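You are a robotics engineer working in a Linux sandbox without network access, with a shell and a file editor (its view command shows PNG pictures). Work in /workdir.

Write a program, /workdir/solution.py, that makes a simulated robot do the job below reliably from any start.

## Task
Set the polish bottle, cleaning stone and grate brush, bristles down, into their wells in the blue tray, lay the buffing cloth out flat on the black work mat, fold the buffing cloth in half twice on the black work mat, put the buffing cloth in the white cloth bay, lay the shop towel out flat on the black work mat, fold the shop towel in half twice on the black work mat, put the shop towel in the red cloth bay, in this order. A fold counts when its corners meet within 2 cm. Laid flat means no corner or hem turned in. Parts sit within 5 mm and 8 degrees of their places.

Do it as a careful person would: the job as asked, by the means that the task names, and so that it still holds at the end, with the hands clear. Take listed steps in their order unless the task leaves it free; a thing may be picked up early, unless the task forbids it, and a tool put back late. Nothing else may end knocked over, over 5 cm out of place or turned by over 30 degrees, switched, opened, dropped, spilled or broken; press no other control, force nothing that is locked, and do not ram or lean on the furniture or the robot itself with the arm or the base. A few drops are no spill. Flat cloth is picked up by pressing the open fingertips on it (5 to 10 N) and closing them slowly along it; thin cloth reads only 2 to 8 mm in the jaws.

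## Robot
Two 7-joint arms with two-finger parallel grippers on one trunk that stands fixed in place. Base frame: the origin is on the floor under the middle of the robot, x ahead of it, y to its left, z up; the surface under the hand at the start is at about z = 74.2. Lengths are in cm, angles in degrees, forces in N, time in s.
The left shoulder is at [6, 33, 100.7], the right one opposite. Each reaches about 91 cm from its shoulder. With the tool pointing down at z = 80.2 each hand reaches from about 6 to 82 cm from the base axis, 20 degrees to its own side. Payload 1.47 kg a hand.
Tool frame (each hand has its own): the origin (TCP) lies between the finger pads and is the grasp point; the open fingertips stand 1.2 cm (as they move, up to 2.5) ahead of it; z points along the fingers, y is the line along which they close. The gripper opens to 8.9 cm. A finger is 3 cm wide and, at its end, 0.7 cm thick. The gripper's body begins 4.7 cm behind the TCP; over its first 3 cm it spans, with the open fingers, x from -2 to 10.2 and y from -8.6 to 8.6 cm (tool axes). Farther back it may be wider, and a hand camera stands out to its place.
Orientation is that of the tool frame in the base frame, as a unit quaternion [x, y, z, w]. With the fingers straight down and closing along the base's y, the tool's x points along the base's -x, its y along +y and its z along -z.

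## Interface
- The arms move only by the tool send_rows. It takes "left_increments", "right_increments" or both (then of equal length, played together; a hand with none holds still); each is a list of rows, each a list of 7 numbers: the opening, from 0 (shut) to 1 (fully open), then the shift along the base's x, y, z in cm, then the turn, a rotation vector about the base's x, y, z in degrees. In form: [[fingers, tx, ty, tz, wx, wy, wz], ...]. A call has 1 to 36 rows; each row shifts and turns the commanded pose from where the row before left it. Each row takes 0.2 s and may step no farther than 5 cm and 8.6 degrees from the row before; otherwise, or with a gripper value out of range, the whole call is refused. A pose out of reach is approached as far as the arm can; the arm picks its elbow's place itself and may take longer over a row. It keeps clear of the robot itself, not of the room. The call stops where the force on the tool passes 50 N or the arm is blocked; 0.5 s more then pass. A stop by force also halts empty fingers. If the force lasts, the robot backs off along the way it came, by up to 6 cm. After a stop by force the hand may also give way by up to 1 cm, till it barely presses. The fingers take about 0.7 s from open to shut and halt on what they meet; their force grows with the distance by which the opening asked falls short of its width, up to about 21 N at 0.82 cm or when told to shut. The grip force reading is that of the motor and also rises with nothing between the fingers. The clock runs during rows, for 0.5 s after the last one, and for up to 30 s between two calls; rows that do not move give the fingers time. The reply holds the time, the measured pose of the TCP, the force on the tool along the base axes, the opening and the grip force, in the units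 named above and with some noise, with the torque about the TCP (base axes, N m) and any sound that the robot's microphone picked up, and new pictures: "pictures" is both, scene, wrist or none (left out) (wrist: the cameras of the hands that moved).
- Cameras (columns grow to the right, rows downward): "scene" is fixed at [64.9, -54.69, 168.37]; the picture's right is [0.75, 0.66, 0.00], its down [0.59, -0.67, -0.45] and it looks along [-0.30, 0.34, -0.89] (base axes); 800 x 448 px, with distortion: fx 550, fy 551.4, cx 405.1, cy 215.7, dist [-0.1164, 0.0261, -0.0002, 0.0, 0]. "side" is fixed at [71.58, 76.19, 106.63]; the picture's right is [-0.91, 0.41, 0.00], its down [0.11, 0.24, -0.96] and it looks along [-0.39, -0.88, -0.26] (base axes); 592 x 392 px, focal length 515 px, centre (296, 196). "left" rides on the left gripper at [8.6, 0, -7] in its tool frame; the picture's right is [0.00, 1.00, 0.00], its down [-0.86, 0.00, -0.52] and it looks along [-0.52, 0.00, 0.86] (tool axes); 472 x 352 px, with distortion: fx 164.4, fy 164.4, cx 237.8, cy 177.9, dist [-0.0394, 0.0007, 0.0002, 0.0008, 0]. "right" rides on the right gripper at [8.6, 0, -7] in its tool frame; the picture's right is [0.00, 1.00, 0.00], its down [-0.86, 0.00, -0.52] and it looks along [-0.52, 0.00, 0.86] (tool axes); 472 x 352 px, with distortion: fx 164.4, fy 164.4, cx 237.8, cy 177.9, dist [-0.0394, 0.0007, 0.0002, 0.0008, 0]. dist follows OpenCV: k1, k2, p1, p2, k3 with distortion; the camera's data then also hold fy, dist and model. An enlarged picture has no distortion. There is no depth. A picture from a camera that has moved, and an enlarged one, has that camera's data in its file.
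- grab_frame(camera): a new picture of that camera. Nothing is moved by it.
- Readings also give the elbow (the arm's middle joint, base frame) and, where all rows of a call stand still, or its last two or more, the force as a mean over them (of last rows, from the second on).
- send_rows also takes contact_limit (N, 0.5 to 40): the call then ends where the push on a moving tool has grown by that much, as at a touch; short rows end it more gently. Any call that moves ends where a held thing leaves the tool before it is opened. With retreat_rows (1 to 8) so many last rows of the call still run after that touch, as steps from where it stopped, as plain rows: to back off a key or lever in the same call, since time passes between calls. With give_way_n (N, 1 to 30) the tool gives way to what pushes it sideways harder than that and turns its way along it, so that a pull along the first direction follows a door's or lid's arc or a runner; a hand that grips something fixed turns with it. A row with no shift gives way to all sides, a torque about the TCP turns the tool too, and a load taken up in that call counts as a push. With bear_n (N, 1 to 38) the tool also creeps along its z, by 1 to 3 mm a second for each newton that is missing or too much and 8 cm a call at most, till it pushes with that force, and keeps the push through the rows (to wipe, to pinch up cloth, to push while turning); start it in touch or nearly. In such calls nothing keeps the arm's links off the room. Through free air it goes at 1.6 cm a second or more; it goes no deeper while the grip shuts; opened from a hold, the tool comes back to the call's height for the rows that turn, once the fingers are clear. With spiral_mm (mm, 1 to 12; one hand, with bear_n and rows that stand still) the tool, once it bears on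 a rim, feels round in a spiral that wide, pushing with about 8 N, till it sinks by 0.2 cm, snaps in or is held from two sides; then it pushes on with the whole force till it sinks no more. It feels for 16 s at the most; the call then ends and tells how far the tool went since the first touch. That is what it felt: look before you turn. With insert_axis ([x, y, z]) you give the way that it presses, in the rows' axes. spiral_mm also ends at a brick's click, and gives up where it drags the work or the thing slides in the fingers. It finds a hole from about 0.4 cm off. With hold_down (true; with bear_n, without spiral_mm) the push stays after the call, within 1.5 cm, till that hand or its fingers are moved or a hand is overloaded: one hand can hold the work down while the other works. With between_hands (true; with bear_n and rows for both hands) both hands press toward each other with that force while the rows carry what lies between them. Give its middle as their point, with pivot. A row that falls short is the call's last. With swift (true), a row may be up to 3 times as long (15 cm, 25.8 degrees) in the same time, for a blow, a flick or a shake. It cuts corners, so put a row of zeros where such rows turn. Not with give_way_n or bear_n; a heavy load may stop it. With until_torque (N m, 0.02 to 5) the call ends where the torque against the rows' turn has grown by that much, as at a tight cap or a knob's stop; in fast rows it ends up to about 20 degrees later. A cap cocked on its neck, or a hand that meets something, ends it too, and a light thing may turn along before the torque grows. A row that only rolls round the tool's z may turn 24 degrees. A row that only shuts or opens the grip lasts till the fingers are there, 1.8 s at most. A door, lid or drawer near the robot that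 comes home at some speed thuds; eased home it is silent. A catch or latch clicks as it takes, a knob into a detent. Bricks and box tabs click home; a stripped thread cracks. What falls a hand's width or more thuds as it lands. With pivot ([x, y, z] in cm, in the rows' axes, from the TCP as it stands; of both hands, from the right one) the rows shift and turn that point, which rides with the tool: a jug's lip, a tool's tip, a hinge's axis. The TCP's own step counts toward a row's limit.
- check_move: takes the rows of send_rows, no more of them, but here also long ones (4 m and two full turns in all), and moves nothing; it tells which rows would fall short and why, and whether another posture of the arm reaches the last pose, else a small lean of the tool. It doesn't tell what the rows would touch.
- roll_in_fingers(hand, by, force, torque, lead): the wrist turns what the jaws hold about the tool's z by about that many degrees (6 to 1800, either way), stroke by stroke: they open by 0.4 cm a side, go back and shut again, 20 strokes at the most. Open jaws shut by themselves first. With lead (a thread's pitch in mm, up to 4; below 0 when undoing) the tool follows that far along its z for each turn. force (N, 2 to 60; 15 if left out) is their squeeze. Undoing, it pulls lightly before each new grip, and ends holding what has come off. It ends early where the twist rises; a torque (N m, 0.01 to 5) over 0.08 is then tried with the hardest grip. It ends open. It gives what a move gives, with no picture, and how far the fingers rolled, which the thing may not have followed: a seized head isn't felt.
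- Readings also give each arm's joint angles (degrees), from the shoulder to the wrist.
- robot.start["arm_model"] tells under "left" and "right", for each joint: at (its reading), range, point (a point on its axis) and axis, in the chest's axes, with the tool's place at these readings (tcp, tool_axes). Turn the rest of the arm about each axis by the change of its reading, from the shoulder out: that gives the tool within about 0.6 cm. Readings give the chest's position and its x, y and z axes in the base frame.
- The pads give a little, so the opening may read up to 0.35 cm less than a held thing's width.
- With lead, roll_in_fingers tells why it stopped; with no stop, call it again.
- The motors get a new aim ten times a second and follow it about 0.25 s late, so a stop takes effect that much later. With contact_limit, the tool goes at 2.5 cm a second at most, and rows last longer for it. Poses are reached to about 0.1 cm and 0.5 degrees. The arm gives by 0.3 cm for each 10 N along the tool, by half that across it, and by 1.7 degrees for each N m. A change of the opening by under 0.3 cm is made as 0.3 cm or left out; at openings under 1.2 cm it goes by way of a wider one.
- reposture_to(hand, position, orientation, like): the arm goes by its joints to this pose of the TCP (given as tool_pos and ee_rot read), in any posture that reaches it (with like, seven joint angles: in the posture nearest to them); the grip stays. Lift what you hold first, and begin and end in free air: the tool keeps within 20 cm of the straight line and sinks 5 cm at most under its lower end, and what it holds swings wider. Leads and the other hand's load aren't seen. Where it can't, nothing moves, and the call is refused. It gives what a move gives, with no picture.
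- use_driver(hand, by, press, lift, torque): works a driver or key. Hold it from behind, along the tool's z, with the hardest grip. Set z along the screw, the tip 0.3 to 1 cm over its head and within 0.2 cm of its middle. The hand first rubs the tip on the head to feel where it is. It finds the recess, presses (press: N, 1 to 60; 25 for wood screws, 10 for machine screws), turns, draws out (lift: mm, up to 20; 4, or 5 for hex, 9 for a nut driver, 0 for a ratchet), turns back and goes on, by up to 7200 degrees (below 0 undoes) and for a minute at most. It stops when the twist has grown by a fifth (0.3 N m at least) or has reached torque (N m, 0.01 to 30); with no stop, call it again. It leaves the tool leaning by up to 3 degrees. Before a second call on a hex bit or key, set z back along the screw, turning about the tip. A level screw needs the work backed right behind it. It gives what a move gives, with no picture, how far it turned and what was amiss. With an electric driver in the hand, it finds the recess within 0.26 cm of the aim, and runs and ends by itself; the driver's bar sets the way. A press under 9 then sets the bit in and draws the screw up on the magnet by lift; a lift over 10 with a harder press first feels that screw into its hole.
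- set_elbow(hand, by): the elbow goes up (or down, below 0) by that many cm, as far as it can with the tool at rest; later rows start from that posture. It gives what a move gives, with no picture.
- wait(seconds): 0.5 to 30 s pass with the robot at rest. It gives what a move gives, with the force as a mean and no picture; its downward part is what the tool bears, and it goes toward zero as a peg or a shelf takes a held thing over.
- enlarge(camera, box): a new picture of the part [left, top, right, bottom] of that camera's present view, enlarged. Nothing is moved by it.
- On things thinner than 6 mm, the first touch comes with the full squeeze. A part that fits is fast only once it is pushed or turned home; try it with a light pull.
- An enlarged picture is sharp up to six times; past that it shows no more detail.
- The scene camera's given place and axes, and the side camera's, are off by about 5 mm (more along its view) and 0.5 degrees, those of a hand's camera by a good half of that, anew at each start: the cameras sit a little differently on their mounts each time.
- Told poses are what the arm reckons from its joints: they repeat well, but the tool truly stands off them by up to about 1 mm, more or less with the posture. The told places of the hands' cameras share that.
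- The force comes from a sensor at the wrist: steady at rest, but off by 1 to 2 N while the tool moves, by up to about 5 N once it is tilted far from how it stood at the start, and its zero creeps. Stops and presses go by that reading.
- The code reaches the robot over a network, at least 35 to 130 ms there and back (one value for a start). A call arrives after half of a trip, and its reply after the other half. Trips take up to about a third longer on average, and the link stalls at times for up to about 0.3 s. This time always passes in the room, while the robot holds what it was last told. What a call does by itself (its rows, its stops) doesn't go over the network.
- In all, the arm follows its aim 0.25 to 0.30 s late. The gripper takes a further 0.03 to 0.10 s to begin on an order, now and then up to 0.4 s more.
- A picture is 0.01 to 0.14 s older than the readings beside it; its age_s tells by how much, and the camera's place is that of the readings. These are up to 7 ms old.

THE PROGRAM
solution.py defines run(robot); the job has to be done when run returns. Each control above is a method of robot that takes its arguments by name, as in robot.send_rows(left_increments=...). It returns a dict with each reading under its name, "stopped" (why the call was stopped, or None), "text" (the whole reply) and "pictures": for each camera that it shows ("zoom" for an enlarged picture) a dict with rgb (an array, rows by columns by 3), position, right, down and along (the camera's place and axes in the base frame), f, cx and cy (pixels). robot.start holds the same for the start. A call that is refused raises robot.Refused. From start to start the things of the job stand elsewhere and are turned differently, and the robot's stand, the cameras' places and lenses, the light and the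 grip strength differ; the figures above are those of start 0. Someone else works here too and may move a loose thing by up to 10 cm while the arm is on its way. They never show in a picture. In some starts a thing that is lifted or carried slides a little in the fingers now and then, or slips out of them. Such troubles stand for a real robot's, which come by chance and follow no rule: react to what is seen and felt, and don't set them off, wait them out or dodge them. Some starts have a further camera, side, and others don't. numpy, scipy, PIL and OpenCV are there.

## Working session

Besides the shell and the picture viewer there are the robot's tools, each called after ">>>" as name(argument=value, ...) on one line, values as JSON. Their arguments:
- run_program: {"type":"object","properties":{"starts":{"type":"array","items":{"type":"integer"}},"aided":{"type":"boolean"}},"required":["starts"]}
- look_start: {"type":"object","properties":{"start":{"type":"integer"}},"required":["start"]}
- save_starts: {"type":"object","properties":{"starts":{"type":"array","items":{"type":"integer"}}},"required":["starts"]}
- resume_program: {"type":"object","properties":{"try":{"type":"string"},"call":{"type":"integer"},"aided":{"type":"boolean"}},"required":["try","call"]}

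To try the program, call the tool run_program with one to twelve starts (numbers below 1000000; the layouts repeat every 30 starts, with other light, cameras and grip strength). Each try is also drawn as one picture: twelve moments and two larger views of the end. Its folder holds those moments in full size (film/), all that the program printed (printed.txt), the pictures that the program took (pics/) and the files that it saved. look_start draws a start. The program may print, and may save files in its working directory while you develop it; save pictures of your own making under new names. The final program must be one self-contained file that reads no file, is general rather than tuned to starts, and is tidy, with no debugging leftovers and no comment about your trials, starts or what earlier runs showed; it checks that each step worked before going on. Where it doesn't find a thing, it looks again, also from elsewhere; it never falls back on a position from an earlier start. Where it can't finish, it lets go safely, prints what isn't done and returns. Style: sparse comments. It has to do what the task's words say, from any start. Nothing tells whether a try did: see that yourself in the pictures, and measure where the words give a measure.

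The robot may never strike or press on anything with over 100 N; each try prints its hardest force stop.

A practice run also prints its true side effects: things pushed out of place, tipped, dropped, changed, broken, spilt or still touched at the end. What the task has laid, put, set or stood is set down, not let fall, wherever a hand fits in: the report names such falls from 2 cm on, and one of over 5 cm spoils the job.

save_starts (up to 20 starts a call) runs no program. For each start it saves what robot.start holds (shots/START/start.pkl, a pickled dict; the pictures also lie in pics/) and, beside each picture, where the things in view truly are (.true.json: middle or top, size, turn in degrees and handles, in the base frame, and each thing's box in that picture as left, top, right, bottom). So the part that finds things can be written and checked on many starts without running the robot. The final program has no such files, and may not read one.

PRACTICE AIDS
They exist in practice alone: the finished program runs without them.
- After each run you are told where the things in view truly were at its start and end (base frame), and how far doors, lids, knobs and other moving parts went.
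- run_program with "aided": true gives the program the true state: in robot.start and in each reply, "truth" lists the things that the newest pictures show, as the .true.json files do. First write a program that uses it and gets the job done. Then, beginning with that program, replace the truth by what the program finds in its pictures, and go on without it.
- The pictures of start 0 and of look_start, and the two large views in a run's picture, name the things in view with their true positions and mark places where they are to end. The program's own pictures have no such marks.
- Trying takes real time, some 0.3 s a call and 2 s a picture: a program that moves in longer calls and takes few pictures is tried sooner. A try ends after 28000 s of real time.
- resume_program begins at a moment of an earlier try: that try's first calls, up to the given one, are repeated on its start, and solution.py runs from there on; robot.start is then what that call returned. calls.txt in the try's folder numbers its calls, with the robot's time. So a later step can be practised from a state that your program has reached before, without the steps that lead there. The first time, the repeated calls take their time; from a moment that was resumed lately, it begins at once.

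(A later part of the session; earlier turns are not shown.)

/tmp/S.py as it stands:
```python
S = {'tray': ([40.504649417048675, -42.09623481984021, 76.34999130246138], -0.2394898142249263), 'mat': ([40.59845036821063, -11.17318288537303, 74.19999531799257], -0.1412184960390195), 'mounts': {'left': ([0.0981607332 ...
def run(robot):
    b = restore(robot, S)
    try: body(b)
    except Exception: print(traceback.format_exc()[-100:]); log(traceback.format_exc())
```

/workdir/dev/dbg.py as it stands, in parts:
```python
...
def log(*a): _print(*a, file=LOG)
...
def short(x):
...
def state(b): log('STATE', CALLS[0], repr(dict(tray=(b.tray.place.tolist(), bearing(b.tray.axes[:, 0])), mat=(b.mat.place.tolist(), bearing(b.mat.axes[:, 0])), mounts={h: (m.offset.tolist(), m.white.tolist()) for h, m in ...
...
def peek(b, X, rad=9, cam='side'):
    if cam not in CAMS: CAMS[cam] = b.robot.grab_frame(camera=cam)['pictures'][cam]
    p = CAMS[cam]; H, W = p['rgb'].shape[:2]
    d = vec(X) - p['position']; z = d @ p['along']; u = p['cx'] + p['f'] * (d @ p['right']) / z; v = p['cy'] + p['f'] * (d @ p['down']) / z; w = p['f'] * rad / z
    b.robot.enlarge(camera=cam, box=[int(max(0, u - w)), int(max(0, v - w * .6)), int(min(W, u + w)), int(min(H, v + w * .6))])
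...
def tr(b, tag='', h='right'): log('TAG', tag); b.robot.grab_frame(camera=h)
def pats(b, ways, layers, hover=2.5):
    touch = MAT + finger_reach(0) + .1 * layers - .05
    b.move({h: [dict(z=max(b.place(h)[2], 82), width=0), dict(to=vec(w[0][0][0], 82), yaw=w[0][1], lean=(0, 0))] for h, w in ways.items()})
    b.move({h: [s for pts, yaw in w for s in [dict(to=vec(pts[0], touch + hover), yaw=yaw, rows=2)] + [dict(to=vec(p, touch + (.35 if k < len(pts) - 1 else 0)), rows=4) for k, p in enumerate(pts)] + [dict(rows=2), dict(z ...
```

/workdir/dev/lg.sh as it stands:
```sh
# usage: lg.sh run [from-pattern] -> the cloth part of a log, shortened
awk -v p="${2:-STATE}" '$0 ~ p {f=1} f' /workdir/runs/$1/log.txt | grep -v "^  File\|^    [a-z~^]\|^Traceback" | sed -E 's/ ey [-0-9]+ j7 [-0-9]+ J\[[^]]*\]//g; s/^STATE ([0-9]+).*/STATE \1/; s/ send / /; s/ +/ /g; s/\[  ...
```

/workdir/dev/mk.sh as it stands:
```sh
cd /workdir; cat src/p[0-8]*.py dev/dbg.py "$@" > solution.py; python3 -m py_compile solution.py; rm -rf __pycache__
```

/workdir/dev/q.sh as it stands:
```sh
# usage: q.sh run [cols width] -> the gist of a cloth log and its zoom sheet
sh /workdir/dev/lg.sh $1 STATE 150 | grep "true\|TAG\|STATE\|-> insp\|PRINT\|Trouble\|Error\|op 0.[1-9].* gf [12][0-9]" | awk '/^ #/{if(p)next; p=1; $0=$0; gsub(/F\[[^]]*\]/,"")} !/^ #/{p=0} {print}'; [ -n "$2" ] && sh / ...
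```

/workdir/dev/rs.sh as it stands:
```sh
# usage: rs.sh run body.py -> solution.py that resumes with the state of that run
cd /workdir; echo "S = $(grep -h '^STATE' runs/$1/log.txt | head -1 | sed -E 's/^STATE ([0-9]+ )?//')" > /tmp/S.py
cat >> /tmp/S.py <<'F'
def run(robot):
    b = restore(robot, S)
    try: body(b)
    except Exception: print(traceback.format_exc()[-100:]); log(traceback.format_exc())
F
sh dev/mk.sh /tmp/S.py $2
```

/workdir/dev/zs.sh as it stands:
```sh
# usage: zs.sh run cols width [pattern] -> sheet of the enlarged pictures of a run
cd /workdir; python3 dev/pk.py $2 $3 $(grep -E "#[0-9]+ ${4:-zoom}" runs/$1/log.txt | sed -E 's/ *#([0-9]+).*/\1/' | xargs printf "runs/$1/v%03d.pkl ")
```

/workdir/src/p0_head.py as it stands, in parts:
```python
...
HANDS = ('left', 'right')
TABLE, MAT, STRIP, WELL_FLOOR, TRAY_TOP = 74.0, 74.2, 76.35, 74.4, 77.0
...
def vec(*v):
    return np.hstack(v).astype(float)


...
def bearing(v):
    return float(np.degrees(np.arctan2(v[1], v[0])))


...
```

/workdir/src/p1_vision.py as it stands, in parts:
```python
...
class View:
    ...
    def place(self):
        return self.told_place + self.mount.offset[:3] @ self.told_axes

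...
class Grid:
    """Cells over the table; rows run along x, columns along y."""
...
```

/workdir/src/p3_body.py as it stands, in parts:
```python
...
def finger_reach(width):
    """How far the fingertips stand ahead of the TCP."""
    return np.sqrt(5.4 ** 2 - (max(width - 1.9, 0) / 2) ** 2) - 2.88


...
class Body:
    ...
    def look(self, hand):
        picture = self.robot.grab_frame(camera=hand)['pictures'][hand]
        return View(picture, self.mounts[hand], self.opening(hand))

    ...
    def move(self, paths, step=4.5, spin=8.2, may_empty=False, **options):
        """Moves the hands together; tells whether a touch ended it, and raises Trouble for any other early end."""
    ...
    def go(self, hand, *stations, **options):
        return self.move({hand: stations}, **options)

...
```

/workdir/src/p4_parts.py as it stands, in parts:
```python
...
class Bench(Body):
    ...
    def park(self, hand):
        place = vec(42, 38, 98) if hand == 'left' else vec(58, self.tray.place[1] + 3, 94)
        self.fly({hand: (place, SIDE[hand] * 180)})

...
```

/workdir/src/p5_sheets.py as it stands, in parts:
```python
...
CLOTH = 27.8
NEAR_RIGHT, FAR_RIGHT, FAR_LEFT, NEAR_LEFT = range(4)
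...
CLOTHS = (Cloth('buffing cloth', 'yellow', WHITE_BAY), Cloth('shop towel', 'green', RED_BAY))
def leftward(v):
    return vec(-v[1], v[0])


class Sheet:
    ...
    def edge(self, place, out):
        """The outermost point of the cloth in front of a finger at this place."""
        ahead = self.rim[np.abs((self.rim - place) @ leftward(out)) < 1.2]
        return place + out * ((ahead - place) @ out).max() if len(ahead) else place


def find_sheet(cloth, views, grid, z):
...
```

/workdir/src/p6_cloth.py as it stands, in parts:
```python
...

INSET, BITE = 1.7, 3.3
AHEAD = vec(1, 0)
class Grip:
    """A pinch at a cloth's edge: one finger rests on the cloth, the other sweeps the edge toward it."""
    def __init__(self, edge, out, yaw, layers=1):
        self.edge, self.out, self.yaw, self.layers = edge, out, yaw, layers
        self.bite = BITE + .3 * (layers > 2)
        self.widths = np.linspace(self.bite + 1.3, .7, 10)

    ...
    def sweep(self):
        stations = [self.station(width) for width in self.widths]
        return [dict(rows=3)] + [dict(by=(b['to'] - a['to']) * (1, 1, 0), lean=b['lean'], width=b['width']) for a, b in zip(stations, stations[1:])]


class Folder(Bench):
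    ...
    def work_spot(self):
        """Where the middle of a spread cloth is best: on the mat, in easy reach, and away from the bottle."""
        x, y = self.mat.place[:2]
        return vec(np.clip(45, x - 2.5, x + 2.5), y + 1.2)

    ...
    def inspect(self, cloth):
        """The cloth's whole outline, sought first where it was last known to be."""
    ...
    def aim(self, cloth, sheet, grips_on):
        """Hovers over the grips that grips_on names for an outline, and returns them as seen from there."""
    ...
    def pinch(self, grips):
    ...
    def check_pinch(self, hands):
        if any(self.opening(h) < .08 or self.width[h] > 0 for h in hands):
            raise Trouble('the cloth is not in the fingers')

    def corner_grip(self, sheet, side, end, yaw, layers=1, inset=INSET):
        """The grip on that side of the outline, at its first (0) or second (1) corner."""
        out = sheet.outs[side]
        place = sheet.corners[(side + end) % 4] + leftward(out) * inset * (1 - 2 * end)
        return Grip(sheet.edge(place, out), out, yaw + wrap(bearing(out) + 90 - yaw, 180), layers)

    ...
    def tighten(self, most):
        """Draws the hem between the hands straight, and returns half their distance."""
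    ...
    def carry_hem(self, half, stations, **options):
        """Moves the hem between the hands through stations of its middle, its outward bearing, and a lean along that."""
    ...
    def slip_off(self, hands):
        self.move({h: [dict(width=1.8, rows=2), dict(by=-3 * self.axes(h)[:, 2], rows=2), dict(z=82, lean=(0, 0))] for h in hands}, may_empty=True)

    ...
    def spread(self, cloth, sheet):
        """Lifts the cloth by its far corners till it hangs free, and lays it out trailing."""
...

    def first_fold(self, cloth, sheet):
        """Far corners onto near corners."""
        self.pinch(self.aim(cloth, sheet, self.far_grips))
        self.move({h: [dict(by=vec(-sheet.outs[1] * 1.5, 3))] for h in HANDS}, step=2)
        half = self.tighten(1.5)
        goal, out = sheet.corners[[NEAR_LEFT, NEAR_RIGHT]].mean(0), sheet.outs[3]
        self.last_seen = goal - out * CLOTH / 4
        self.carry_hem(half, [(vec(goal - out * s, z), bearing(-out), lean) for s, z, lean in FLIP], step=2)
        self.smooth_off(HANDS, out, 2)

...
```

>>> resume_program(try="runs/060_start0", call=125, aided=true)

```text
start 0: the program ran to its end; ended at 256 s after 33 calls; force stops 0; side effects: none; picture: runs/067_start0/film.png
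truly, at the start (base frame, cm): polish bottle middle [46.0, -0.5, 80.1], turned 168.0 degrees; cleaning stone middle [33.0, -6.5, 76.3], turned -17.0 degrees; grate brush middle [51.1, -21.3, 76.1], turned -60.0 degrees; buffing cloth middle [29.9, 26.3, 74.5], its own corners [[19.6, 39.8, 74.1], [20.8, 13.5, 74.1], [39.4, 12.4, 74.1], [40.0, 38.9, 74.1]], 64% lying open; black work mat top [40.6, -11.1, 74.2], turned -90.0 degrees; white cloth bay top [31.6, -45.3, 74.3], turned -90.0 degrees; shop towel middle [59.6, 26.7, 74.9], its own corners [[54.1, 40.9, 74.1], [45.8, 15.9, 74.2], [67.5, 12.9, 74.1], [72.2, 38.2, 74.1]], 61% lying open; red cloth bay top [49.6, -45.3, 74.3], turned -90.0 degrees; care kit tray middle [40.6, -42.1, 75.5], turned -90.0 degrees
truly, at the end (base frame, cm): polish bottle middle [27.8, -32.5, 80.3], turned 168.0 degrees; cleaning stone middle [36.6, -32.5, 76.5], turned -90.0 degrees; grate brush middle [50.1, -32.5, 76.3], turned -90.0 degrees; buffing cloth middle [44.7, -9.6, 74.4], its own corners [[51.9, 4.5, 74.3], [51.7, -22.7, 74.3], [51.3, -23.4, 74.3], [51.0, 4.0, 74.4]], 49% lying open; black work mat top [40.6, -11.1, 74.2], turned -90.0 degrees; white cloth bay top [31.6, -45.3, 74.3], turned -90.0 degrees; shop towel middle [59.6, 26.7, 74.9], its own corners [[54.1, 40.9, 74.1], [45.8, 15.9, 74.2], [67.5, 12.9, 74.1], [72.2, 38.2, 74.1]], 61% lying open; red cloth bay top [49.6, -45.3, 74.3], turned -90.0 degrees; care kit tray middle [40.6, -42.1, 75.5], turned -90.0 degrees
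```

```bash
cd /workdir && sh dev/q.sh 067_start0 3 480
```

```text
STATE 0
 true [[27.5,4.6,74.3],[27.7,-23.1,74.3],[55.7,-23.7,74.3],[55.3,3.9,74.3]] d [27.7 28. 27.6 27.8 40. 38.6] open 0.99 top 74.7
 -> inspect [area 732 corners [[27.8,-22.9],[55.4,-23.9],[55.4,3.5],[27.6,4.4]] sides [27.62 27.42 27.76 27.36] gaps [0.2 0.36 0.37 0.17]]
 #11 t221.4 l [52.53 1.83 76.76]  op 0.19 gf 16.8 r [52.68 -22.07 76.75]  op 0.19 gf 17.6 
TAG turn
 true [[51.9,4.5,74.3],[51.7,-22.7,74.3],[35.1,-23.7,84.5],[35.1,4.2,84.4]] d [27.2 19.5 27.9 19.6 34.4 33.2] open 0.6 top 85.8
 #21 t236.4 l [47.07 2.13 77.24]  op 0.19 gf 16.8 r [47.1 -22.08 77.31]  op 0.19 gf 18.3 
TAG down
 true [[51.9,4.5,74.3],[51.7,-22.7,74.3],[48.5,-23.7,75.4],[48.5,4.2,75.3]] d [27.2 3.5 27.9 3.6 28.4 27.1] open 0.47 top 76.5
 true [[51.9,4.5,74.3],[51.7,-22.7,74.3],[50.3,-23.6,74.3],[50.2,4.2,74.4]] d [27.2 1.7 27.8 1.7 28.1 26.9] open 0.49 top 75.6
 -> inspect [area 353 corners [[37.6,-24.2],[51.4,-23.5],[51.8,4.3],[37.8,4.1]] sides [13.8 27.86 13.96 28.24] gaps [0.58 0.82 0.18 0.33]]
STATE 26
 true [[51.9,4.5,74.3],[51.7,-22.7,74.3],[51.3,-23.4,74.3],[51.0,4.0,74.4]] d [27.2 0.8 27.4 1. 27.9 26.7] open 0.49 top 75.7
 -> inspect [area 364 corners [[37.7,-24.1],[51.4,-23.5],[51.7,4.4],[37.7,4.1]] sides [13.65 27.83 13.97 28.21] gaps [0.57 0.49 0.17 0.4 ]]
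STATE 32
```

View /workdir/view/m.png

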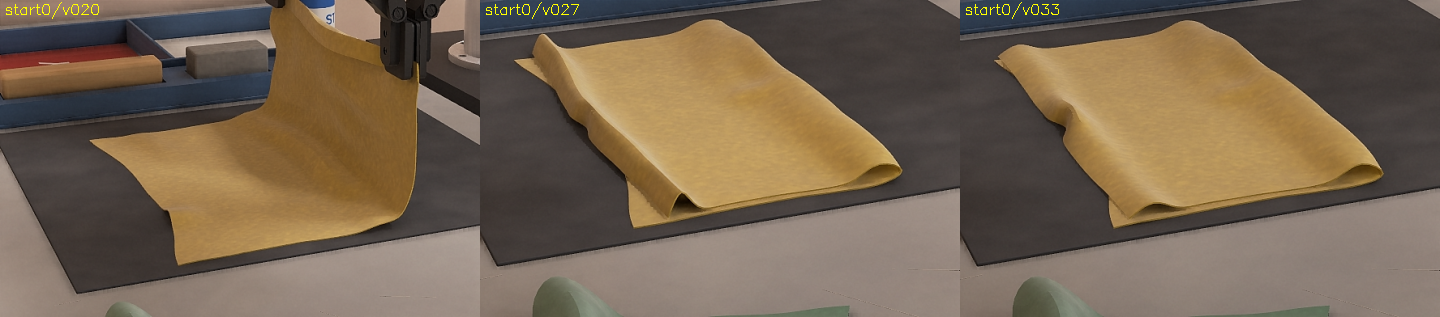

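```bash
cd /workdir && cat > dev/x9.py <<'E'
def body(b):
    cloth = CLOTHS[0]; b.last_seen = vec(45, -9); sheet = b.inspect(cloth); X = vec(46, -8, 75); h = 'right'
    b.park('left')
    g = b.aim(cloth, sheet, lambda s: {h: b.corner_grip(s, 0, 1, -180, 2, 6.5)}); b.pinch(g)
    f = vec(45, b.mat.place[1] - 5); b.last_seen = f + (0, 7)
    P = lambda L: [dict(to=vec(f + (0, s), z), yaw=-180, lean=(0, -lean)) for s, z, lean in L]
    b.go(h, dict(by=vec(-sheet.outs[0] * 1.5, 3)), *P([(5, 90, 0), (8, 103, 0), (-3.7, 104, 0)]), step=3); peek(b, X + (0, 0, 14), 24)
    b.go(h, *P([(1.9, 101.5, 0), (16.5, 86.8, 0)]), step=2); tr(b, 'turn'); peek(b, X + (0, 0, 4), 16)
    b.go(h, *P([(11, 85, 5), (6, 81.3, 22), (3.9, 77.6, 35)]), step=2); tr(b, 'down')
    b.slip_off([h]); sheet = b.inspect(cloth); state(b); peek(b, X, 12)
    out = sheet.outs[0]; b.park('left')
    def hm(m): e = sheet.edge(sheet.corners[0] + (sheet.corners[1] - sheet.corners[0]) * m, out); return [e - out * 1.6]
    pats(b, {'right': [(hm(m), -180) for m in (.5, .85)]}, 4.5)
    sheet = b.inspect(cloth); state(b); peek(b, X, 12)
E
sh dev/rs.sh 055_start0 dev/x9.py
```

```text
(no output)
```

>>> resume_program(try="runs/067_start0", call=157, aided=true)

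```text
start 0: the program ran to its end; ended at 304 s after 32 calls; force stops 0; side effects: none; picture: runs/068_start0/film.png
truly, at the start (base frame, cm): polish bottle middle [46.0, -0.5, 80.1], turned 168.0 degrees; cleaning stone middle [33.0, -6.5, 76.3], turned -17.0 degrees; grate brush middle [51.1, -21.3, 76.1], turned -60.0 degrees; buffing cloth middle [29.9, 26.3, 74.5], its own corners [[19.6, 39.8, 74.1], [20.8, 13.5, 74.1], [39.4, 12.4, 74.1], [40.0, 38.9, 74.1]], 64% lying open; black work mat top [40.6, -11.1, 74.2], turned -90.0 degrees; white cloth bay top [31.6, -45.3, 74.3], turned -90.0 degrees; shop towel middle [59.6, 26.7, 74.9], its own corners [[54.1, 40.9, 74.1], [45.8, 15.9, 74.2], [67.5, 12.9, 74.1], [72.2, 38.2, 74.1]], 61% lying open; red cloth bay top [49.6, -45.3, 74.3], turned -90.0 degrees; care kit tray middle [40.6, -42.1, 75.5], turned -90.0 degrees
truly, at the end (base frame, cm): polish bottle middle [27.8, -32.5, 80.3], turned 168.0 degrees; cleaning stone middle [36.6, -32.5, 76.5], turned -90.0 degrees; grate brush middle [50.1, -32.5, 76.3], turned -90.0 degrees; buffing cloth middle [44.6, -9.9, 75.2], its own corners [[47.8, -14.6, 74.3], [36.6, -11.2, 74.4], [51.0, -15.8, 74.7], [50.1, -14.1, 74.3]], 29% lying open; black work mat top [40.6, -11.1, 74.2], turned -90.0 degrees; white cloth bay top [31.6, -45.3, 74.3], turned -90.0 degrees; shop towel middle [59.6, 26.7, 74.9], its own corners [[54.1, 40.9, 74.1], [45.8, 15.9, 74.2], [67.5, 12.9, 74.1], [72.2, 38.2, 74.1]], 61% lying open; red cloth bay top [49.6, -45.3, 74.3], turned -90.0 degrees; care kit tray middle [40.6, -42.1, 75.5], turned -90.0 degrees
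```

```bash
cd /workdir && sh dev/q.sh 068_start0 2 520
```

```text
STATE 0
 true [[51.9,4.5,74.3],[51.7,-22.7,74.3],[51.3,-23.4,74.3],[51.0,4.0,74.4]] d [27.2 0.8 27.4 1. 27.9 26.7] open 0.49 top 75.7
 -> inspect [area 365 corners [[37.7,-24.2],[51.4,-23.5],[51.7,4.3],[37.7,4.1]] sides [13.66 27.81 13.96 28.37] gaps [0.56 0.56 0.16 0.33]]
 #12 t272.1 r [44.63 -20.88 76.83]  op 0.19 gf 19.6 
 true [[47.7,-14.0,74.3],[35.9,-23.3,86.0],[49.6,-23.3,102.5],[51.1,-21.1,76.5]] d [19. 21.4 26.1 8.2 29.8 18.1] open 0.15 top 102.9
 true [[47.7,-14.0,74.3],[35.8,-21.2,85.9],[50.6,-22.5,102.3],[51.3,-19.9,76.5]] d [18.1 22.1 25.9 7.3 29.4 18.2] open 0.14 top 102.9
 #16 t279.7 r [45.04 0.43 86.73]  op 0.19 gf 20.0 
TAG turn
 true [[47.9,-14.3,74.3],[37.1,-10.3,74.3],[49.4,-3.1,85.1],[50.4,-13.8,74.3]] d [11.5 17.9 15.2 2.5 15.6 13.8] open 0.34 top 85.6
 true [[47.9,-14.3,74.3],[37.1,-10.3,74.3],[49.5,-3.1,85.1],[50.4,-13.8,74.3]] d [11.5 18. 15.2 2.5 15.6 13.8] open 0.34 top 85.7
 #19 t282.5 r [45.06 -12.35 77.69]  op 0.19 gf 19.3 
TAG down
 true [[47.8,-14.3,74.3],[36.5,-10.9,74.3],[49.4,-16.7,76.3],[50.1,-14.1,74.3]] d [11.8 14.3 3.4 2.3 3.5 14. ] open 0.27 top 77.9
 true [[47.8,-14.3,74.3],[36.5,-11.0,74.3],[50.9,-15.8,74.6],[50.1,-14.1,74.3]] d [11.8 15.2 1.9 2.3 3.5 13.9] open 0.28 top 77.7
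 -> inspect [area 193 corners [[36.1,-15.9],[49.1,-20.5],[54.6,-2.5],[38.0,-4.5]] sides [13.77 18.82 16.7 11.56] gaps [1.54 2.02 1.71 1.17]]
STATE 24
 true [[47.8,-14.6,74.3],[36.6,-11.2,74.4],[51.0,-15.8,74.7],[50.1,-14.1,74.3]] d [11.7 15.1 2. 2.4 3.4 13.8] open 0.29 top 77.7
 -> inspect [area 190 corners [[36.3,-15.9],[48.8,-20.6],[54.9,-2.0],[37.8,-4.9]] sides [13.41 19.59 17.38 11.11] gaps [1.31 2.08 2.14 1.25]]
STATE 31
```

View /workdir/view/m.png

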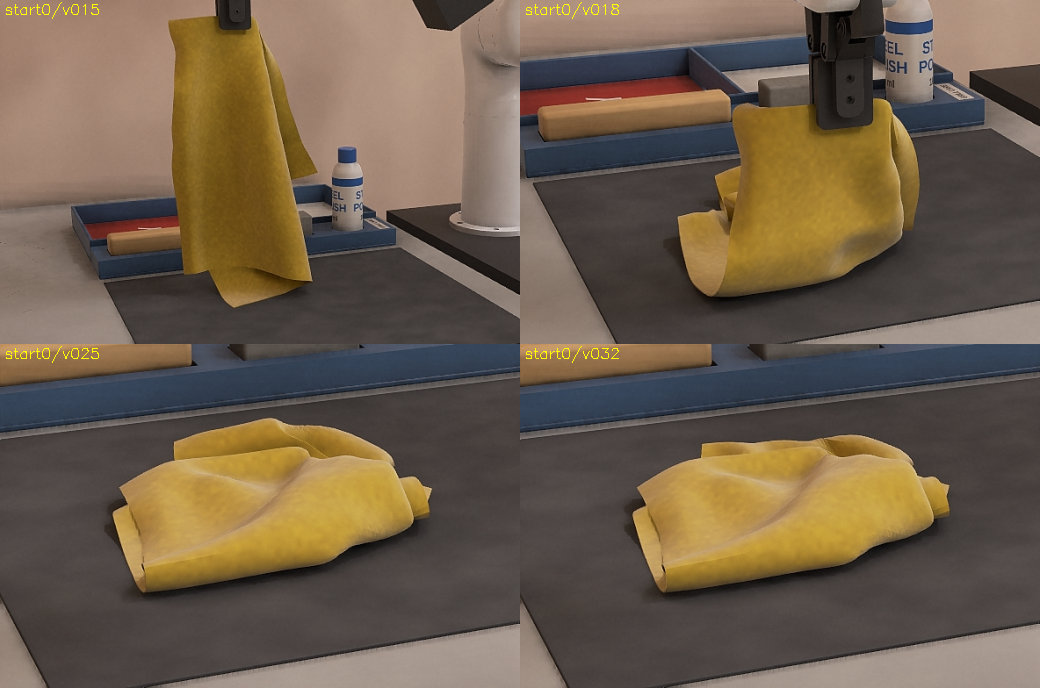

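```bash
cd /workdir && sed -i 's/self.bite = BITE + .3 \* (layers > 2)/self.bite = {1: 3.3, 2: 4.3, 4: 3.6}[layers]/' src/p6_cloth.py && sed -i 's/b.pinch(g)$/b.pinch(g); zoom(b, h, (170, 130, 306, 230))\n    if b.opening(h) < .24: return/; s/; peek(b, X + (0, 0, 14), 24)//' dev/x9.py && sh dev/rs.sh 055_start0 dev/x9.py
```

```text
(no output)
```

>>> resume_program(try="runs/067_start0", call=157, aided=true)

```text
start 0: the program ran to its end; ended at 308 s after 32 calls; force stops 0; side effects: none; picture: runs/069_start0/film.png
truly, at the start (base frame, cm): polish bottle middle [46.0, -0.5, 80.1], turned 168.0 degrees; cleaning stone middle [33.0, -6.5, 76.3], turned -17.0 degrees; grate brush middle [51.1, -21.3, 76.1], turned -60.0 degrees; buffing cloth middle [29.9, 26.3, 74.5], its own corners [[19.6, 39.8, 74.1], [20.8, 13.5, 74.1], [39.4, 12.4, 74.1], [40.0, 38.9, 74.1]], 64% lying open; black work mat top [40.6, -11.1, 74.2], turned -90.0 degrees; white cloth bay top [31.6, -45.3, 74.3], turned -90.0 degrees; shop towel middle [59.6, 26.7, 74.9], its own corners [[54.1, 40.9, 74.1], [45.8, 15.9, 74.2], [67.5, 12.9, 74.1], [72.2, 38.2, 74.1]], 61% lying open; red cloth bay top [49.6, -45.3, 74.3], turned -90.0 degrees; care kit tray middle [40.6, -42.1, 75.5], turned -90.0 degrees
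truly, at the end (base frame, cm): polish bottle middle [27.8, -32.5, 80.3], turned 168.0 degrees; cleaning stone middle [36.6, -32.5, 76.5], turned -90.0 degrees; grate brush middle [50.1, -32.5, 76.3], turned -90.0 degrees; buffing cloth middle [43.0, -9.6, 75.0], its own corners [[45.4, -17.7, 74.3], [34.7, -11.1, 76.4], [49.5, -16.3, 74.3], [49.5, -9.9, 74.2]], 29% lying open; black work mat top [40.6, -11.1, 74.2], turned -90.0 degrees; white cloth bay top [31.6, -45.3, 74.3], turned -90.0 degrees; shop towel middle [59.6, 26.7, 74.9], its own corners [[54.1, 40.9, 74.1], [45.8, 15.9, 74.2], [67.5, 12.9, 74.1], [72.2, 38.2, 74.1]], 61% lying open; red cloth bay top [49.6, -45.3, 74.3], turned -90.0 degrees; care kit tray middle [40.6, -42.1, 75.5], turned -90.0 degrees
```

```bash
cd /workdir && sh dev/q.sh 069_start0 2 520; grep bear_n runs/069_start0/log.txt | cut -c1-120
```

```text
STATE 0
 true [[51.9,4.5,74.3],[51.7,-22.7,74.3],[51.3,-23.4,74.3],[51.0,4.0,74.4]] d [27.2 0.8 27.4 1. 27.9 26.7] open 0.49 top 75.7
 -> inspect [area 365 corners [[37.7,-24.2],[51.4,-23.5],[51.7,4.3],[37.6,4.1]] sides [13.65 27.81 14.12 28.29] gaps [0.5 0.56 0.16 0.47]]
 true [[51.9,4.5,74.3],[49.9,-22.2,75.6],[49.6,-22.3,75.5],[51.0,3.8,74.4]] d [26.8 0.3 26.2 1.1 26.9 26.1] open 0.47 top 76.5
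TAG turn
 true [[46.0,-16.9,74.3],[34.2,-10.6,75.5],[50.9,-1.2,84.7],[49.5,-9.9,74.3]] d [13.4 21.3 13.6 7.8 19.5 15.4] open 0.34 top 85.7
 #19 t282.3 r [44.94 -12.3 77.6 ]  op 0.93 gf 20.8 
TAG down
 true [[46.0,-16.9,74.3],[34.5,-10.9,76.2],[48.9,-15.9,74.4],[49.5,-9.9,74.2]] d [13.1 15.3 6. 7.8 3.1 15.2] open 0.28 top 78.4
 true [[45.5,-17.5,74.3],[34.5,-11.0,76.2],[49.0,-16.0,74.3],[49.5,-9.9,74.2]] d [12.9 15.5 6.1 8.6 3.8 15.2] open 0.29 top 78.4
 -> inspect [area 203 corners [[36.5,-19.4],[49.9,-17.8],[51.8,-1.9],[34.6,-4.9]] sides [13.5 15.99 17.38 14.61] gaps [1.53 1.51 0.78 2.5 ]]
STATE 24
 true [[45.4,-17.7,74.3],[34.7,-11.1,76.4],[49.5,-16.3,74.3],[49.5,-9.9,74.2]] d [12.7 15.8 6.4 8.8 4.3 15. ] open 0.29 top 78.4
 -> inspect [area 197 corners [[37.3,-19.5],[49.9,-17.6],[51.5,-0.7],[33.6,-7.9]] sides [12.7 16.93 19.31 12.17] gaps [1.43 1.17 1.43 1.52]]
STATE 31
   #10 t269.8 send {'bear_n': 6} r [ 44.92 -20.03  76.77] F[-1.4, -5.6, 6.4] op 1.15 gf 10.2 ey -33 j7 13 J[-10, 12, 26,
```

View /workdir/view/m.png

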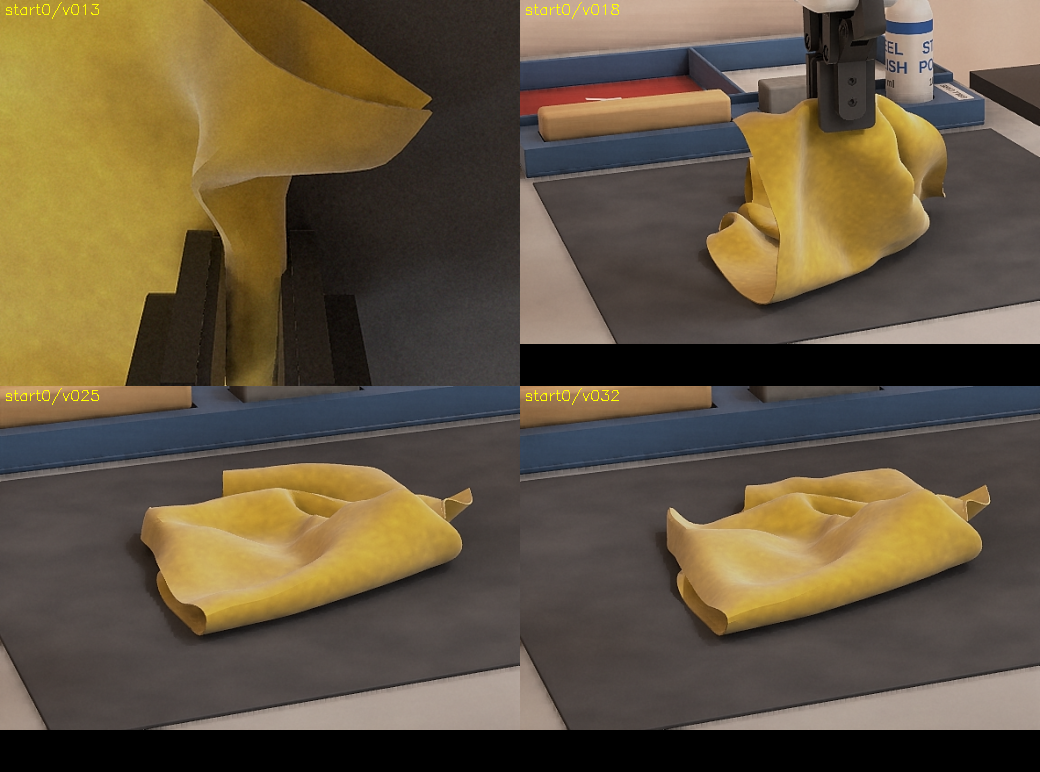

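```bash
cd /workdir && python3 - <<'E'
s=open('src/p6_cloth.py').read()
s=s.replace("self.bite = {1: 3.3, 2: 4.3, 4: 3.6}[layers]","self.bite = BITES[layers]")
s=s.replace("self.widths = np.linspace(self.bite + 1.3, .7, 10)","self.widths = np.linspace(self.bite + 1.3, .7, int(self.bite * 3) + 1)")
s=s.replace("* (1, 1, 0), lean","* (1, 1, .75 * (b['width'] > 4)), lean")
s=s.replace("INSET, BITE = 1.7, 3.3","INSET, BITES = 1.7, {1: 3.3, 2: 3.5, 4: 3.6}")
open('src/p6_cloth.py','w').write(s)
E
cat > dev/x7.py <<'E'
BITES[1] = 6.8
TRAIL = ((-12, 100, 0), (4, 84, 10), (8, 79.3, 28), (8.6, 77.1, 35))
FLIP = ((19, 82.5, 0), (15, 85, 0), (10.5, 84, 5), (7, 80.5, 12), (4, 78.3, 12))
def smooth_off(self, hands, ahead, layers):
    low = MAT + finger_reach(2.4) + .25 + .1 * layers
    self.move({h: [dict(by=vec(ahead * .8, 0), width=2.4, rows=2), dict(by=vec(ahead * 1.6, 0), z=low + 1.2, lean=(0, 0), rows=3),
                   dict(by=vec(ahead * 1, 0), z=low + .2, rows=2), dict(by=vec(ahead * 2, 0), z=low, rows=3), dict(by=vec(ahead * 1.7, 0), rows=2), dict(z=82)] for h in hands}, may_empty=True)
Folder.smooth_off = smooth_off
def body(b):
    cloth = CLOTHS[0]; b.last_seen = b.mat.place[:2] + (0, 34); sheet = b.inspect(cloth); X = vec(50, -2, 75)
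    b.spread(cloth, sheet); sheet = b.inspect(cloth); state(b); peek(b, X, 14); out = sheet.outs[1]
    def hm(m): e = sheet.edge(sheet.corners[1] + (sheet.corners[2] - sheet.corners[1]) * m, out); return [e - out * 2.5]
    pats(b, {'right': [(hm(m), -90) for m in (.065, .34)], 'left': [(hm(m), 270) for m in (.66, .935)]}, 1, 4)
    sheet = b.inspect(cloth); state(b); peek(b, X, 14); X = vec(35, 0, 75)
    b.first_fold(cloth, sheet); sheet = b.inspect(cloth); state(b); peek(b, X, 12)
E
sh dev/rs.sh 055_start0 dev/x7.py
```

```text
(no output)
```

>>> resume_program(try="runs/055_start0", call=84, aided=true)

```text
start 0: the program ran to its end; ended at 246 s after 48 calls; force stops 0; side effects: none; picture: runs/070_start0/film.png
truly, at the start (base frame, cm): polish bottle middle [46.0, -0.5, 80.1], turned 168.0 degrees; cleaning stone middle [33.0, -6.5, 76.3], turned -17.0 degrees; grate brush middle [51.1, -21.3, 76.1], turned -60.0 degrees; buffing cloth middle [29.9, 26.3, 74.5], its own corners [[19.6, 39.8, 74.1], [20.8, 13.5, 74.1], [39.4, 12.4, 74.1], [40.0, 38.9, 74.1]], 64% lying open; black work mat top [40.6, -11.1, 74.2], turned -90.0 degrees; white cloth bay top [31.6, -45.3, 74.3], turned -90.0 degrees; shop towel middle [59.6, 26.7, 74.9], its own corners [[54.1, 40.9, 74.1], [45.8, 15.9, 74.2], [67.5, 12.9, 74.1], [72.2, 38.2, 74.1]], 61% lying open; red cloth bay top [49.6, -45.3, 74.3], turned -90.0 degrees; care kit tray middle [40.6, -42.1, 75.5], turned -90.0 degrees
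truly, at the end (base frame, cm): polish bottle middle [27.8, -32.5, 80.3], turned 168.0 degrees; cleaning stone middle [36.6, -32.5, 76.5], turned -90.0 degrees; grate brush middle [50.1, -32.5, 76.3], turned -90.0 degrees; buffing cloth middle [37.4, -7.3, 74.5], its own corners [[39.9, 7.0, 74.2], [38.8, -20.5, 74.3], [30.1, -20.5, 74.5], [32.0, 5.7, 74.7]], 52% lying open; black work mat top [40.6, -11.1, 74.2], turned -90.0 degrees; white cloth bay top [31.6, -45.3, 74.3], turned -90.0 degrees; shop towel middle [59.6, 26.7, 74.9], its own corners [[54.1, 40.9, 74.1], [45.8, 15.9, 74.2], [67.5, 12.9, 74.1], [72.2, 38.2, 74.1]], 61% lying open; red cloth bay top [49.6, -45.3, 74.3], turned -90.0 degrees; care kit tray middle [40.6, -42.1, 75.5], turned -90.0 degrees
```

```bash
cd /workdir && sh dev/q.sh 070_start0 3 480; sh dev/lg.sh 070_start0 STATE 130 | grep -A3 bear_n
```

```text
STATE 0
 true [[19.6,39.8,74.1],[20.8,13.5,74.1],[39.4,12.4,74.1],[40.0,38.9,74.1]] d [26.3 18.6 26.5 20.4 33.8 31.8] open 0.64 top 76.7
 -> inspect [area 449 corners [[21.2,13.2],[39.0,12.6],[39.7,38.9],[19.9,40.5]] sides [17.81 26.28 19.81 27.41] gaps [0.74 0.27 0.2 0.85]]
 #10 t172.0 l [33.28 37.49 76.64]  op 0.26 gf 20.8 r [32.97 14.5 76.5 ]  op 0.19 gf 20.4 
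 true [[33.1,5.8,74.3],[32.0,-21.5,74.3],[51.7,-23.7,75.6],[53.7,3.4,74.3]] d [27.3 19.9 27.2 20.7 34.9 33. ] open 0.74 top 75.8
 -> inspect [area 539 corners [[32.1,-21.4],[52.6,-24.3],[54.0,3.9],[33.2,5.7]] sides [20.71 28.14 20.87 27.09] gaps [0.2 0.48 0.76 0.18]]
STATE 20
 true [[33.1,5.8,74.3],[32.0,-21.5,74.3],[51.5,-23.1,75.1],[53.1,3.1,75.3]] d [27.3 19.6 26.2 20.2 34.3 32.4] open 0.74 top 75.7
 -> inspect [area 538 corners [[32.1,-21.4],[52.7,-23.7],[53.5,3.9],[33.2,5.7]] sides [20.71 27.57 20.41 27.1 ] gaps [0.2 0.5 0.61 0.21]]
STATE 28
 #35 t221.7 {'bear_n': 6} l [47.51 2.31 76.8 ]  op 1.02 gf 7.4 r [46.67 -21.64 76.84]  op 0.93 gf 10.4 
 true [[39.9,7.0,74.2],[38.8,-20.5,74.3],[30.1,-20.5,74.5],[32.0,5.7,74.7]] d [27.5 8.7 26.3 8. 29.2 27.1] open 0.52 top 76.1
 -> inspect [area 379 corners [[30.1,-21.3],[44.1,-21.0],[45.1,6.8],[30.9,6.2]] sides [14.04 27.84 14.23 27.55] gaps [1.03 0.33 0.93 1.49]]
STATE 47
 #8 t169.9 {'bear_n': 6} l [33.46 37.51 76.6 ] F[1.2,-0.3,3.8] op 0.58 gf 0.8 r [33.17 14.65 76.54] F[0.7,0.0,5.4] op 0.67 gf 3.9 
 #9 t171.0 l [33.28 37.49 76.62] F[0.3,-0.2,1.0] op 0.58 gf 0.7 r [33.11 14.6 76.52] F[0.6,-0.1,3.0] op 0.58 gf 2.2 
 #10 t172.0 l [33.28 37.49 76.64] F[0.1,-0.3,0.7] op 0.26 gf 20.8 r [32.97 14.5 76.5 ] F[-0.3,-0.2,2.9] op 0.19 gf 20.4 
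 #11 t173.0 l [32.24 37.54 79.62] F[0.2,-0.3,0.4] op 0.26 gf 20.8 r [31.95 14.48 79.42] F[-0.2,-0.2,0.5] op 0.19 gf 20.6 
--
 #35 t221.7 {'bear_n': 6} l [47.51 2.31 76.8 ] F[3.5,-0.5,5.4] op 1.02 gf 7.4 r [46.67 -21.64 76.84] F[3.1,-0.8,5.5] op 0.93 gf 10
 #36 t222.7 l [47.34 2.35 76.8 ] F[2.5,-0.6,3.0] op 1.02 gf 7.2 r [46.53 -21.62 76.97] F[1.7,-0.1,3.8] op 0.8 gf 7.8 
 #37 t228.3 l [47.27 2.36 76.82] F[1.5,-0.1,3.6] op 0.93 gf 17.2 r [46.54 -21.62 76.97] F[1.6,-0.1,3.7] op 0.8 gf 7.6 
 #38 t229.7 r [46.27 -21.62 76.78] F[0.0,0.3,1.1] op 1.22 gf 0.4 
```

View /workdir/view/m.png

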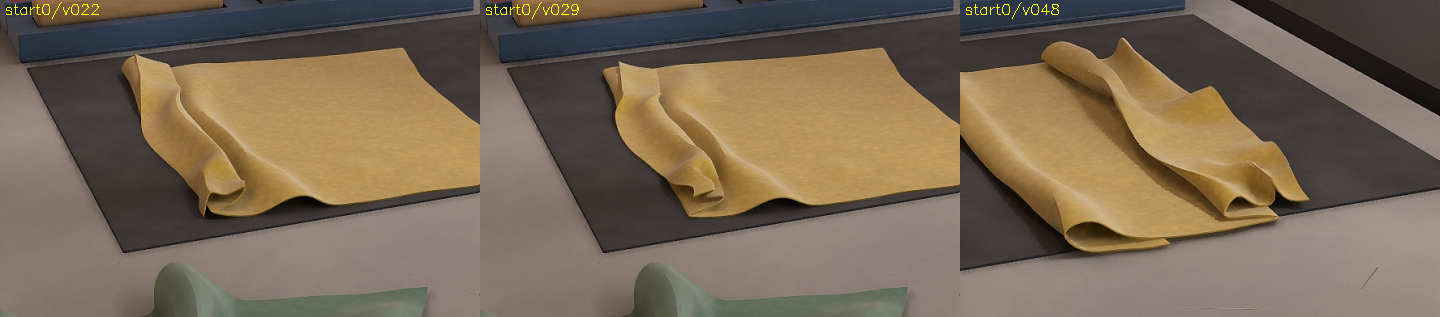

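```bash
cd /workdir && for f in $(grep -l "bx, by = 36.6" runs/0[34]*/solution.py); do d=$(dirname $f); echo $d; grep -ih "corners\|cloth" $d/printed.txt $d/log.txt 2>/dev/null | cut -c1-170 | tail -14; done | head -70
```

```text
runs/042_start8
     buffing cloth [41.6, -3.1, 74.6] own [[34.9, 4.3, 74.6], [34.7, 2.2, 75.9], [34.8, 2.0, 75.4], [35.4, 3.5, 74.4]] open 0.26 top 75.9 {}
     buffing cloth [41.5, -2.9, 74.7] own [[34.9, 4.4, 74.6], [34.8, 2.4, 76.0], [34.9, 1.5, 75.3], [35.4, 3.5, 74.4]] open 0.23 top 77.0 {}
     buffing cloth [41.5, -2.7, 84.2] own [[34.7, -3.6, 76.8], [34.8, -1.7, 78.3], [35.0, -1.4, 79.9], [36.5, -5.2, 77.2]] open 0.09 top 91.0 {}
     buffing cloth [48.1, -45.2, 81.9] own [[46.4, -39.6, 74.4], [50.4, -38.8, 76.2], [49.5, -38.9, 77.6], [46.6, -40.7, 74.5]] open 0.11 top 88.5 {}
     buffing cloth [41.9, -45.2, 77.4] own [[46.5, -39.5, 74.5], [48.5, -39.1, 77.8], [46.9, -39.6, 77.1], [46.3, -41.6, 74.5]] open 0.22 top 80.4 {}
     buffing cloth [37.8, -45.2, 75.2] own [[44.7, -38.5, 74.8], [43.7, -39.0, 76.5], [42.5, -39.3, 75.2], [44.7, -41.6, 74.5]] open 0.23 top 77.6 {}
     buffing cloth [37.7, -45.2, 75.1] own [[44.7, -38.5, 74.9], [43.8, -38.9, 76.2], [42.5, -39.2, 74.9], [44.7, -41.5, 74.5]] open 0.24 top 77.3 {}
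runs/043_start8
     buffing cloth [41.6, -4.0, 75.4] own [[34.9, 4.3, 74.7], [34.9, -2.6, 78.1], [35.4, -2.4, 78.9], [35.4, 3.5, 74.5]] open 0.27 top 80.2 {}
     buffing cloth [41.6, -2.5, 74.9] own [[34.9, 4.5, 74.5], [34.9, 0.7, 75.8], [35.4, 0.9, 76.6], [35.4, 3.5, 74.4]] open 0.25 top 77.8 {}
     buffing cloth [41.6, -2.4, 74.8] own [[34.9, 4.5, 74.5], [35.6, 0.9, 77.7], [35.2, 1.7, 77.4], [35.4, 3.5, 74.4]] open 0.25 top 77.7 {}
     buffing cloth [41.6, -2.2, 74.6] own [[34.9, 4.5, 74.5], [34.9, 3.9, 76.1], [34.8, 3.5, 75.4], [35.4, 3.5, 74.4]] open 0.26 top 76.1 {}
     buffing cloth [41.6, -2.2, 74.6] own [[34.9, 4.5, 74.5], [34.9, 3.9, 76.1], [34.8, 3.5, 75.4], [35.4, 3.5, 74.4]] open 0.26 top 76.1 {}
     buffing cloth [41.6, -2.8, 74.8] own [[37.0, 4.0, 75.5], [36.1, 2.8, 77.7], [36.4, 2.3, 76.7], [36.0, 3.6, 74.9]] open 0.23 top 77.7 {}
     buffing cloth [41.6, -4.2, 80.3] own [[36.1, 4.5, 74.5], [35.9, -3.5, 91.5], [36.0, -4.4, 91.0], [35.8, 3.6, 74.6]] open 0.2 top 91.5 {}
     buffing cloth [37.8, -37.0, 80.8] own [[46.2, -29.3, 77.4], [41.5, -41.8, 88.8], [39.8, -40.8, 89.0], [43.9, -28.9, 77.1]] open 0.2 top 89.9 {}
     buffing cloth [37.7, -39.3, 77.4] own [[46.2, -29.3, 77.4], [41.6, -47.9, 80.5], [40.0, -46.9, 81.0], [43.9, -28.8, 77.3]] open 0.3 top 82.3 {}
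     buffing cloth [37.8, -40.7, 76.5] own [[46.2, -29.3, 77.4], [42.0, -51.7, 77.8], [40.3, -51.6, 78.0], [43.9, -28.8, 77.4]] open 0.38 top 80.7 {}
     buffing cloth [37.8, -40.9, 76.2] own [[46.2, -29.3, 77.5], [41.9, -53.2, 75.6], [41.2, -53.1, 75.8], [43.9, -28.8, 77.4]] open 0.41 top 80.7 {}
runs/044_start8
     buffing cloth [41.6, -2.0, 74.6] own [[35.0, 4.7, 74.3], [34.8, 5.0, 75.6], [35.0, 4.7, 75.3], [35.4, 3.5, 74.3]] open 0.26 top 76.1 {}
     buffing cloth [41.6, -2.0, 74.6] own [[35.0, 4.7, 74.3], [34.8, 5.0, 75.6], [35.0, 4.7, 75.3], [35.4, 3.5, 74.3]] open 0.26 top 76.1 {}
     buffing cloth [41.6, -1.7, 74.7] own [[35.2, 5.0, 74.3], [34.9, 5.0, 75.7], [35.0, 4.7, 75.4], [35.4, 3.6, 74.3]] open 0.23 top 77.2 {}
     buffing cloth [41.8, 3.3, 84.4] own [[35.8, 3.5, 76.8], [35.4, 4.7, 77.9], [35.3, 4.2, 78.2], [37.2, 2.9, 77.1]] open 0.08 top 91.5 {}
     buffing cloth [22.9, -45.5, 84.6] own [[23.4, -51.3, 76.9], [21.9, -51.8, 78.1], [22.9, -51.2, 78.8], [24.0, -50.4, 77.4]] open 0.1 top 91.6 {}
     buffing cloth [25.3, -45.4, 81.0] own [[25.3, -51.5, 74.1], [24.1, -51.8, 74.5], [25.2, -51.2, 75.2], [26.3, -50.3, 74.1]] open 0.1 top 88.0 {}
     buffing cloth [29.2, -45.5, 79.5] own [[24.5, -52.3, 74.1], [23.9, -51.6, 75.1], [25.2, -51.4, 74.9], [26.1, -50.2, 74.1]] open 0.17 top 85.6 {}
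     buffing cloth [33.1, -45.5, 76.8] own [[27.8, -52.3, 76.4], [28.3, -51.7, 77.1], [28.5, -51.5, 75.8], [27.8, -51.4, 75.6]] open 0.19 top 82.1 {}
     buffing cloth [35.6, -45.5, 75.0] own [[28.5, -52.3, 74.7], [29.3, -51.8, 76.1], [29.8, -51.4, 74.9], [28.8, -51.4, 74.5]] open 0.24 top 77.5 {}
     buffing cloth [35.7, -45.5, 74.8] own [[28.5, -52.3, 74.7], [29.2, -51.8, 76.1], [29.7, -51.4, 74.9], [28.7, -51.4, 74.5]] open 0.25 top 76.4 {}
```

```bash
cd /workdir && python3 - <<'E'
s=open('src/p6_cloth.py').read()
s=s.replace("* (1, 1, .75 * (b['width'] > 4)), lean","* (1, 1, 0), lean").replace("int(self.bite * 3) + 1)","10)")
s=s.replace("{1: 3.3, 2: 3.5, 4: 3.6}","{1: 3.3, 2: 3.4, 4: 3.6}")
a=s.index('    def first_fold')
s=s[:a]+'''    def pat(self, spots, layers):
        """Presses the cloth down with shut fingers at each hand's spots."""
        touch = MAT + finger_reach(0) + .1 * layers - .05
        self.move({h: [dict(to=vec(way[0], 82), yaw=yaw, lean=(0, 0), width=0)] +
                   [dict(to=vec(xy, touch + up), rows=rows) for xy in way for up, rows in ((2.5, 2), (0, 4), (0, 2), (2.5, 2))] + [dict(z=83)]
                   for h, (way, yaw) in spots.items()}, may_empty=True)

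    def first_fold(self, cloth, sheet):
        """Lays the hanging cloth's free half down toward the robot, and brings the held hem back over it."""
        self.pinch(self.aim(cloth, sheet, self.far_grips))
        self.move({h: [dict(by=vec(-sheet.outs[1] * 1.5, 3))] for h in HANDS}, step=2)
        half = self.tighten(1.5)
        hem = vec(max(47.2, self.mat.place[0] - 3.3), self.work_spot()[1] - .5)
        self.last_seen = hem - (CLOTH / 4, 0)
        self.carry_hem(half, [(vec(hem - (s, 0), z), 0, 0) for s, z in ((12, 90), (8, 103), (-3.7, 104))], step=3)
        self.carry_hem(half, [(vec(hem - (s, 0), z), 0, 0) for s, z in ((1.3, 101.5), (15.9, 86.8))], step=2)
        laid = find_sheet(cloth, [self.look(h) for h in HANDS], Grid(hem - (8, 18), hem + (8, 18), .1), MAT + .1)
        log('TAG laid', short(laid))
        out = laid.outs[1]
        hem = laid.corners[FAR_RIGHT] + leftward(out) * (CLOTH + laid.sides[1]) / 4
        self.carry_hem(half, [(vec(hem - out * s, z), bearing(out), lean) for s, z, lean in RETURN], step=2)
        self.slip_off(HANDS)
        crest = [hem - out * 1.7 + leftward(out) * along for along in (-12.1, -4.5, 4.5, 12.1)]
        self.pat({'right': (crest[:2], bearing(out) - 90), 'left': (crest[2:], bearing(out) + 270)}, 2)

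    def second_fold(self, cloth, sheet):
        """Right end onto left end. The hands lean apart, to have room so close together."""
        self.park('right')
        self.pinch(self.aim(cloth, sheet, lambda s: {'left': self.corner_grip(s, 0, 1, 180, 2, 1.4)}))
        out, far = sheet.outs[0], leftward(sheet.outs[0])
        self.go('left', dict(by=vec(far * .6, .5), lean=-far * 14, rows=3))
        place = sheet.corners[NEAR_RIGHT] + far * 1.8
        self.pinch(self.aim(cloth, sheet, lambda s: {'right': Grip(s.edge(place, out), out, bearing(far), 2)}))
        leans = {'left': -12, 'right': 10}
        self.move({h: [dict(by=vec(-out - far * .45 * (h == 'right'), 3), lean=far * leans[h])] for h in HANDS}, step=2)
        insets = {h: (sheet.corners[FAR_RIGHT] - self.place(h)[:2]) @ far for h in HANDS}
        out, far = sheet.outs[2], -leftward(sheet.outs[2])
        self.last_seen = sheet.centre + out * CLOTH / 4
        self.move({h: [dict(to=vec(sheet.corners[FAR_LEFT] - far * insets[h] - out * s, z), yaw=bearing(far) + 180 * (h == 'left'), lean=far * leans[h] - out * lean)
                       for s, z, lean in FLIP] for h in HANDS}, step=2)
        self.check_pinch(HANDS)
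        self.move({h: [dict(by=vec(out * .8, 0), width=2.4, rows=2), dict(by=vec(out * 3, .3), rows=4), dict(z=83), dict(by=vec(-far * leans[h] / 3, 3), lean=(0, 0))] for h in HANDS}, may_empty=True)


TRAIL = ((-12, 101.5, 0), (5.6, 84, 10), (9.6, 79.3, 28), (10.2, 77.1, 35))
RETURN = ((11.1, 85, 5), (6.3, 81, 22), (4, 77.3, 35))
FLIP = ((20.8, 83.5, 0), (15.9, 86.5, 0), (9.9, 85, 5), (6, 80.5, 12), (2.6, 78.3, 12))
'''
a=s.index('    def smooth_off'); b=s.index('    def pat(')
s=s[:a]+s[b:]
open('src/p6_cloth.py','w').write(s)
E
cat > dev/x4.py <<'E'
def body(b):
    cloth = CLOTHS[0]; sheet = b.inspect(cloth); X = vec(42, -2, 75)
    b.first_fold(cloth, sheet); sheet = b.inspect(cloth); state(b); peek(b, X, 12)
    b.second_fold(cloth, sheet); sheet = b.inspect(cloth); state(b); peek(b, X, 12)
E
sh dev/rs.sh 055_start0 dev/x4.py
```

```text
(no output)
```

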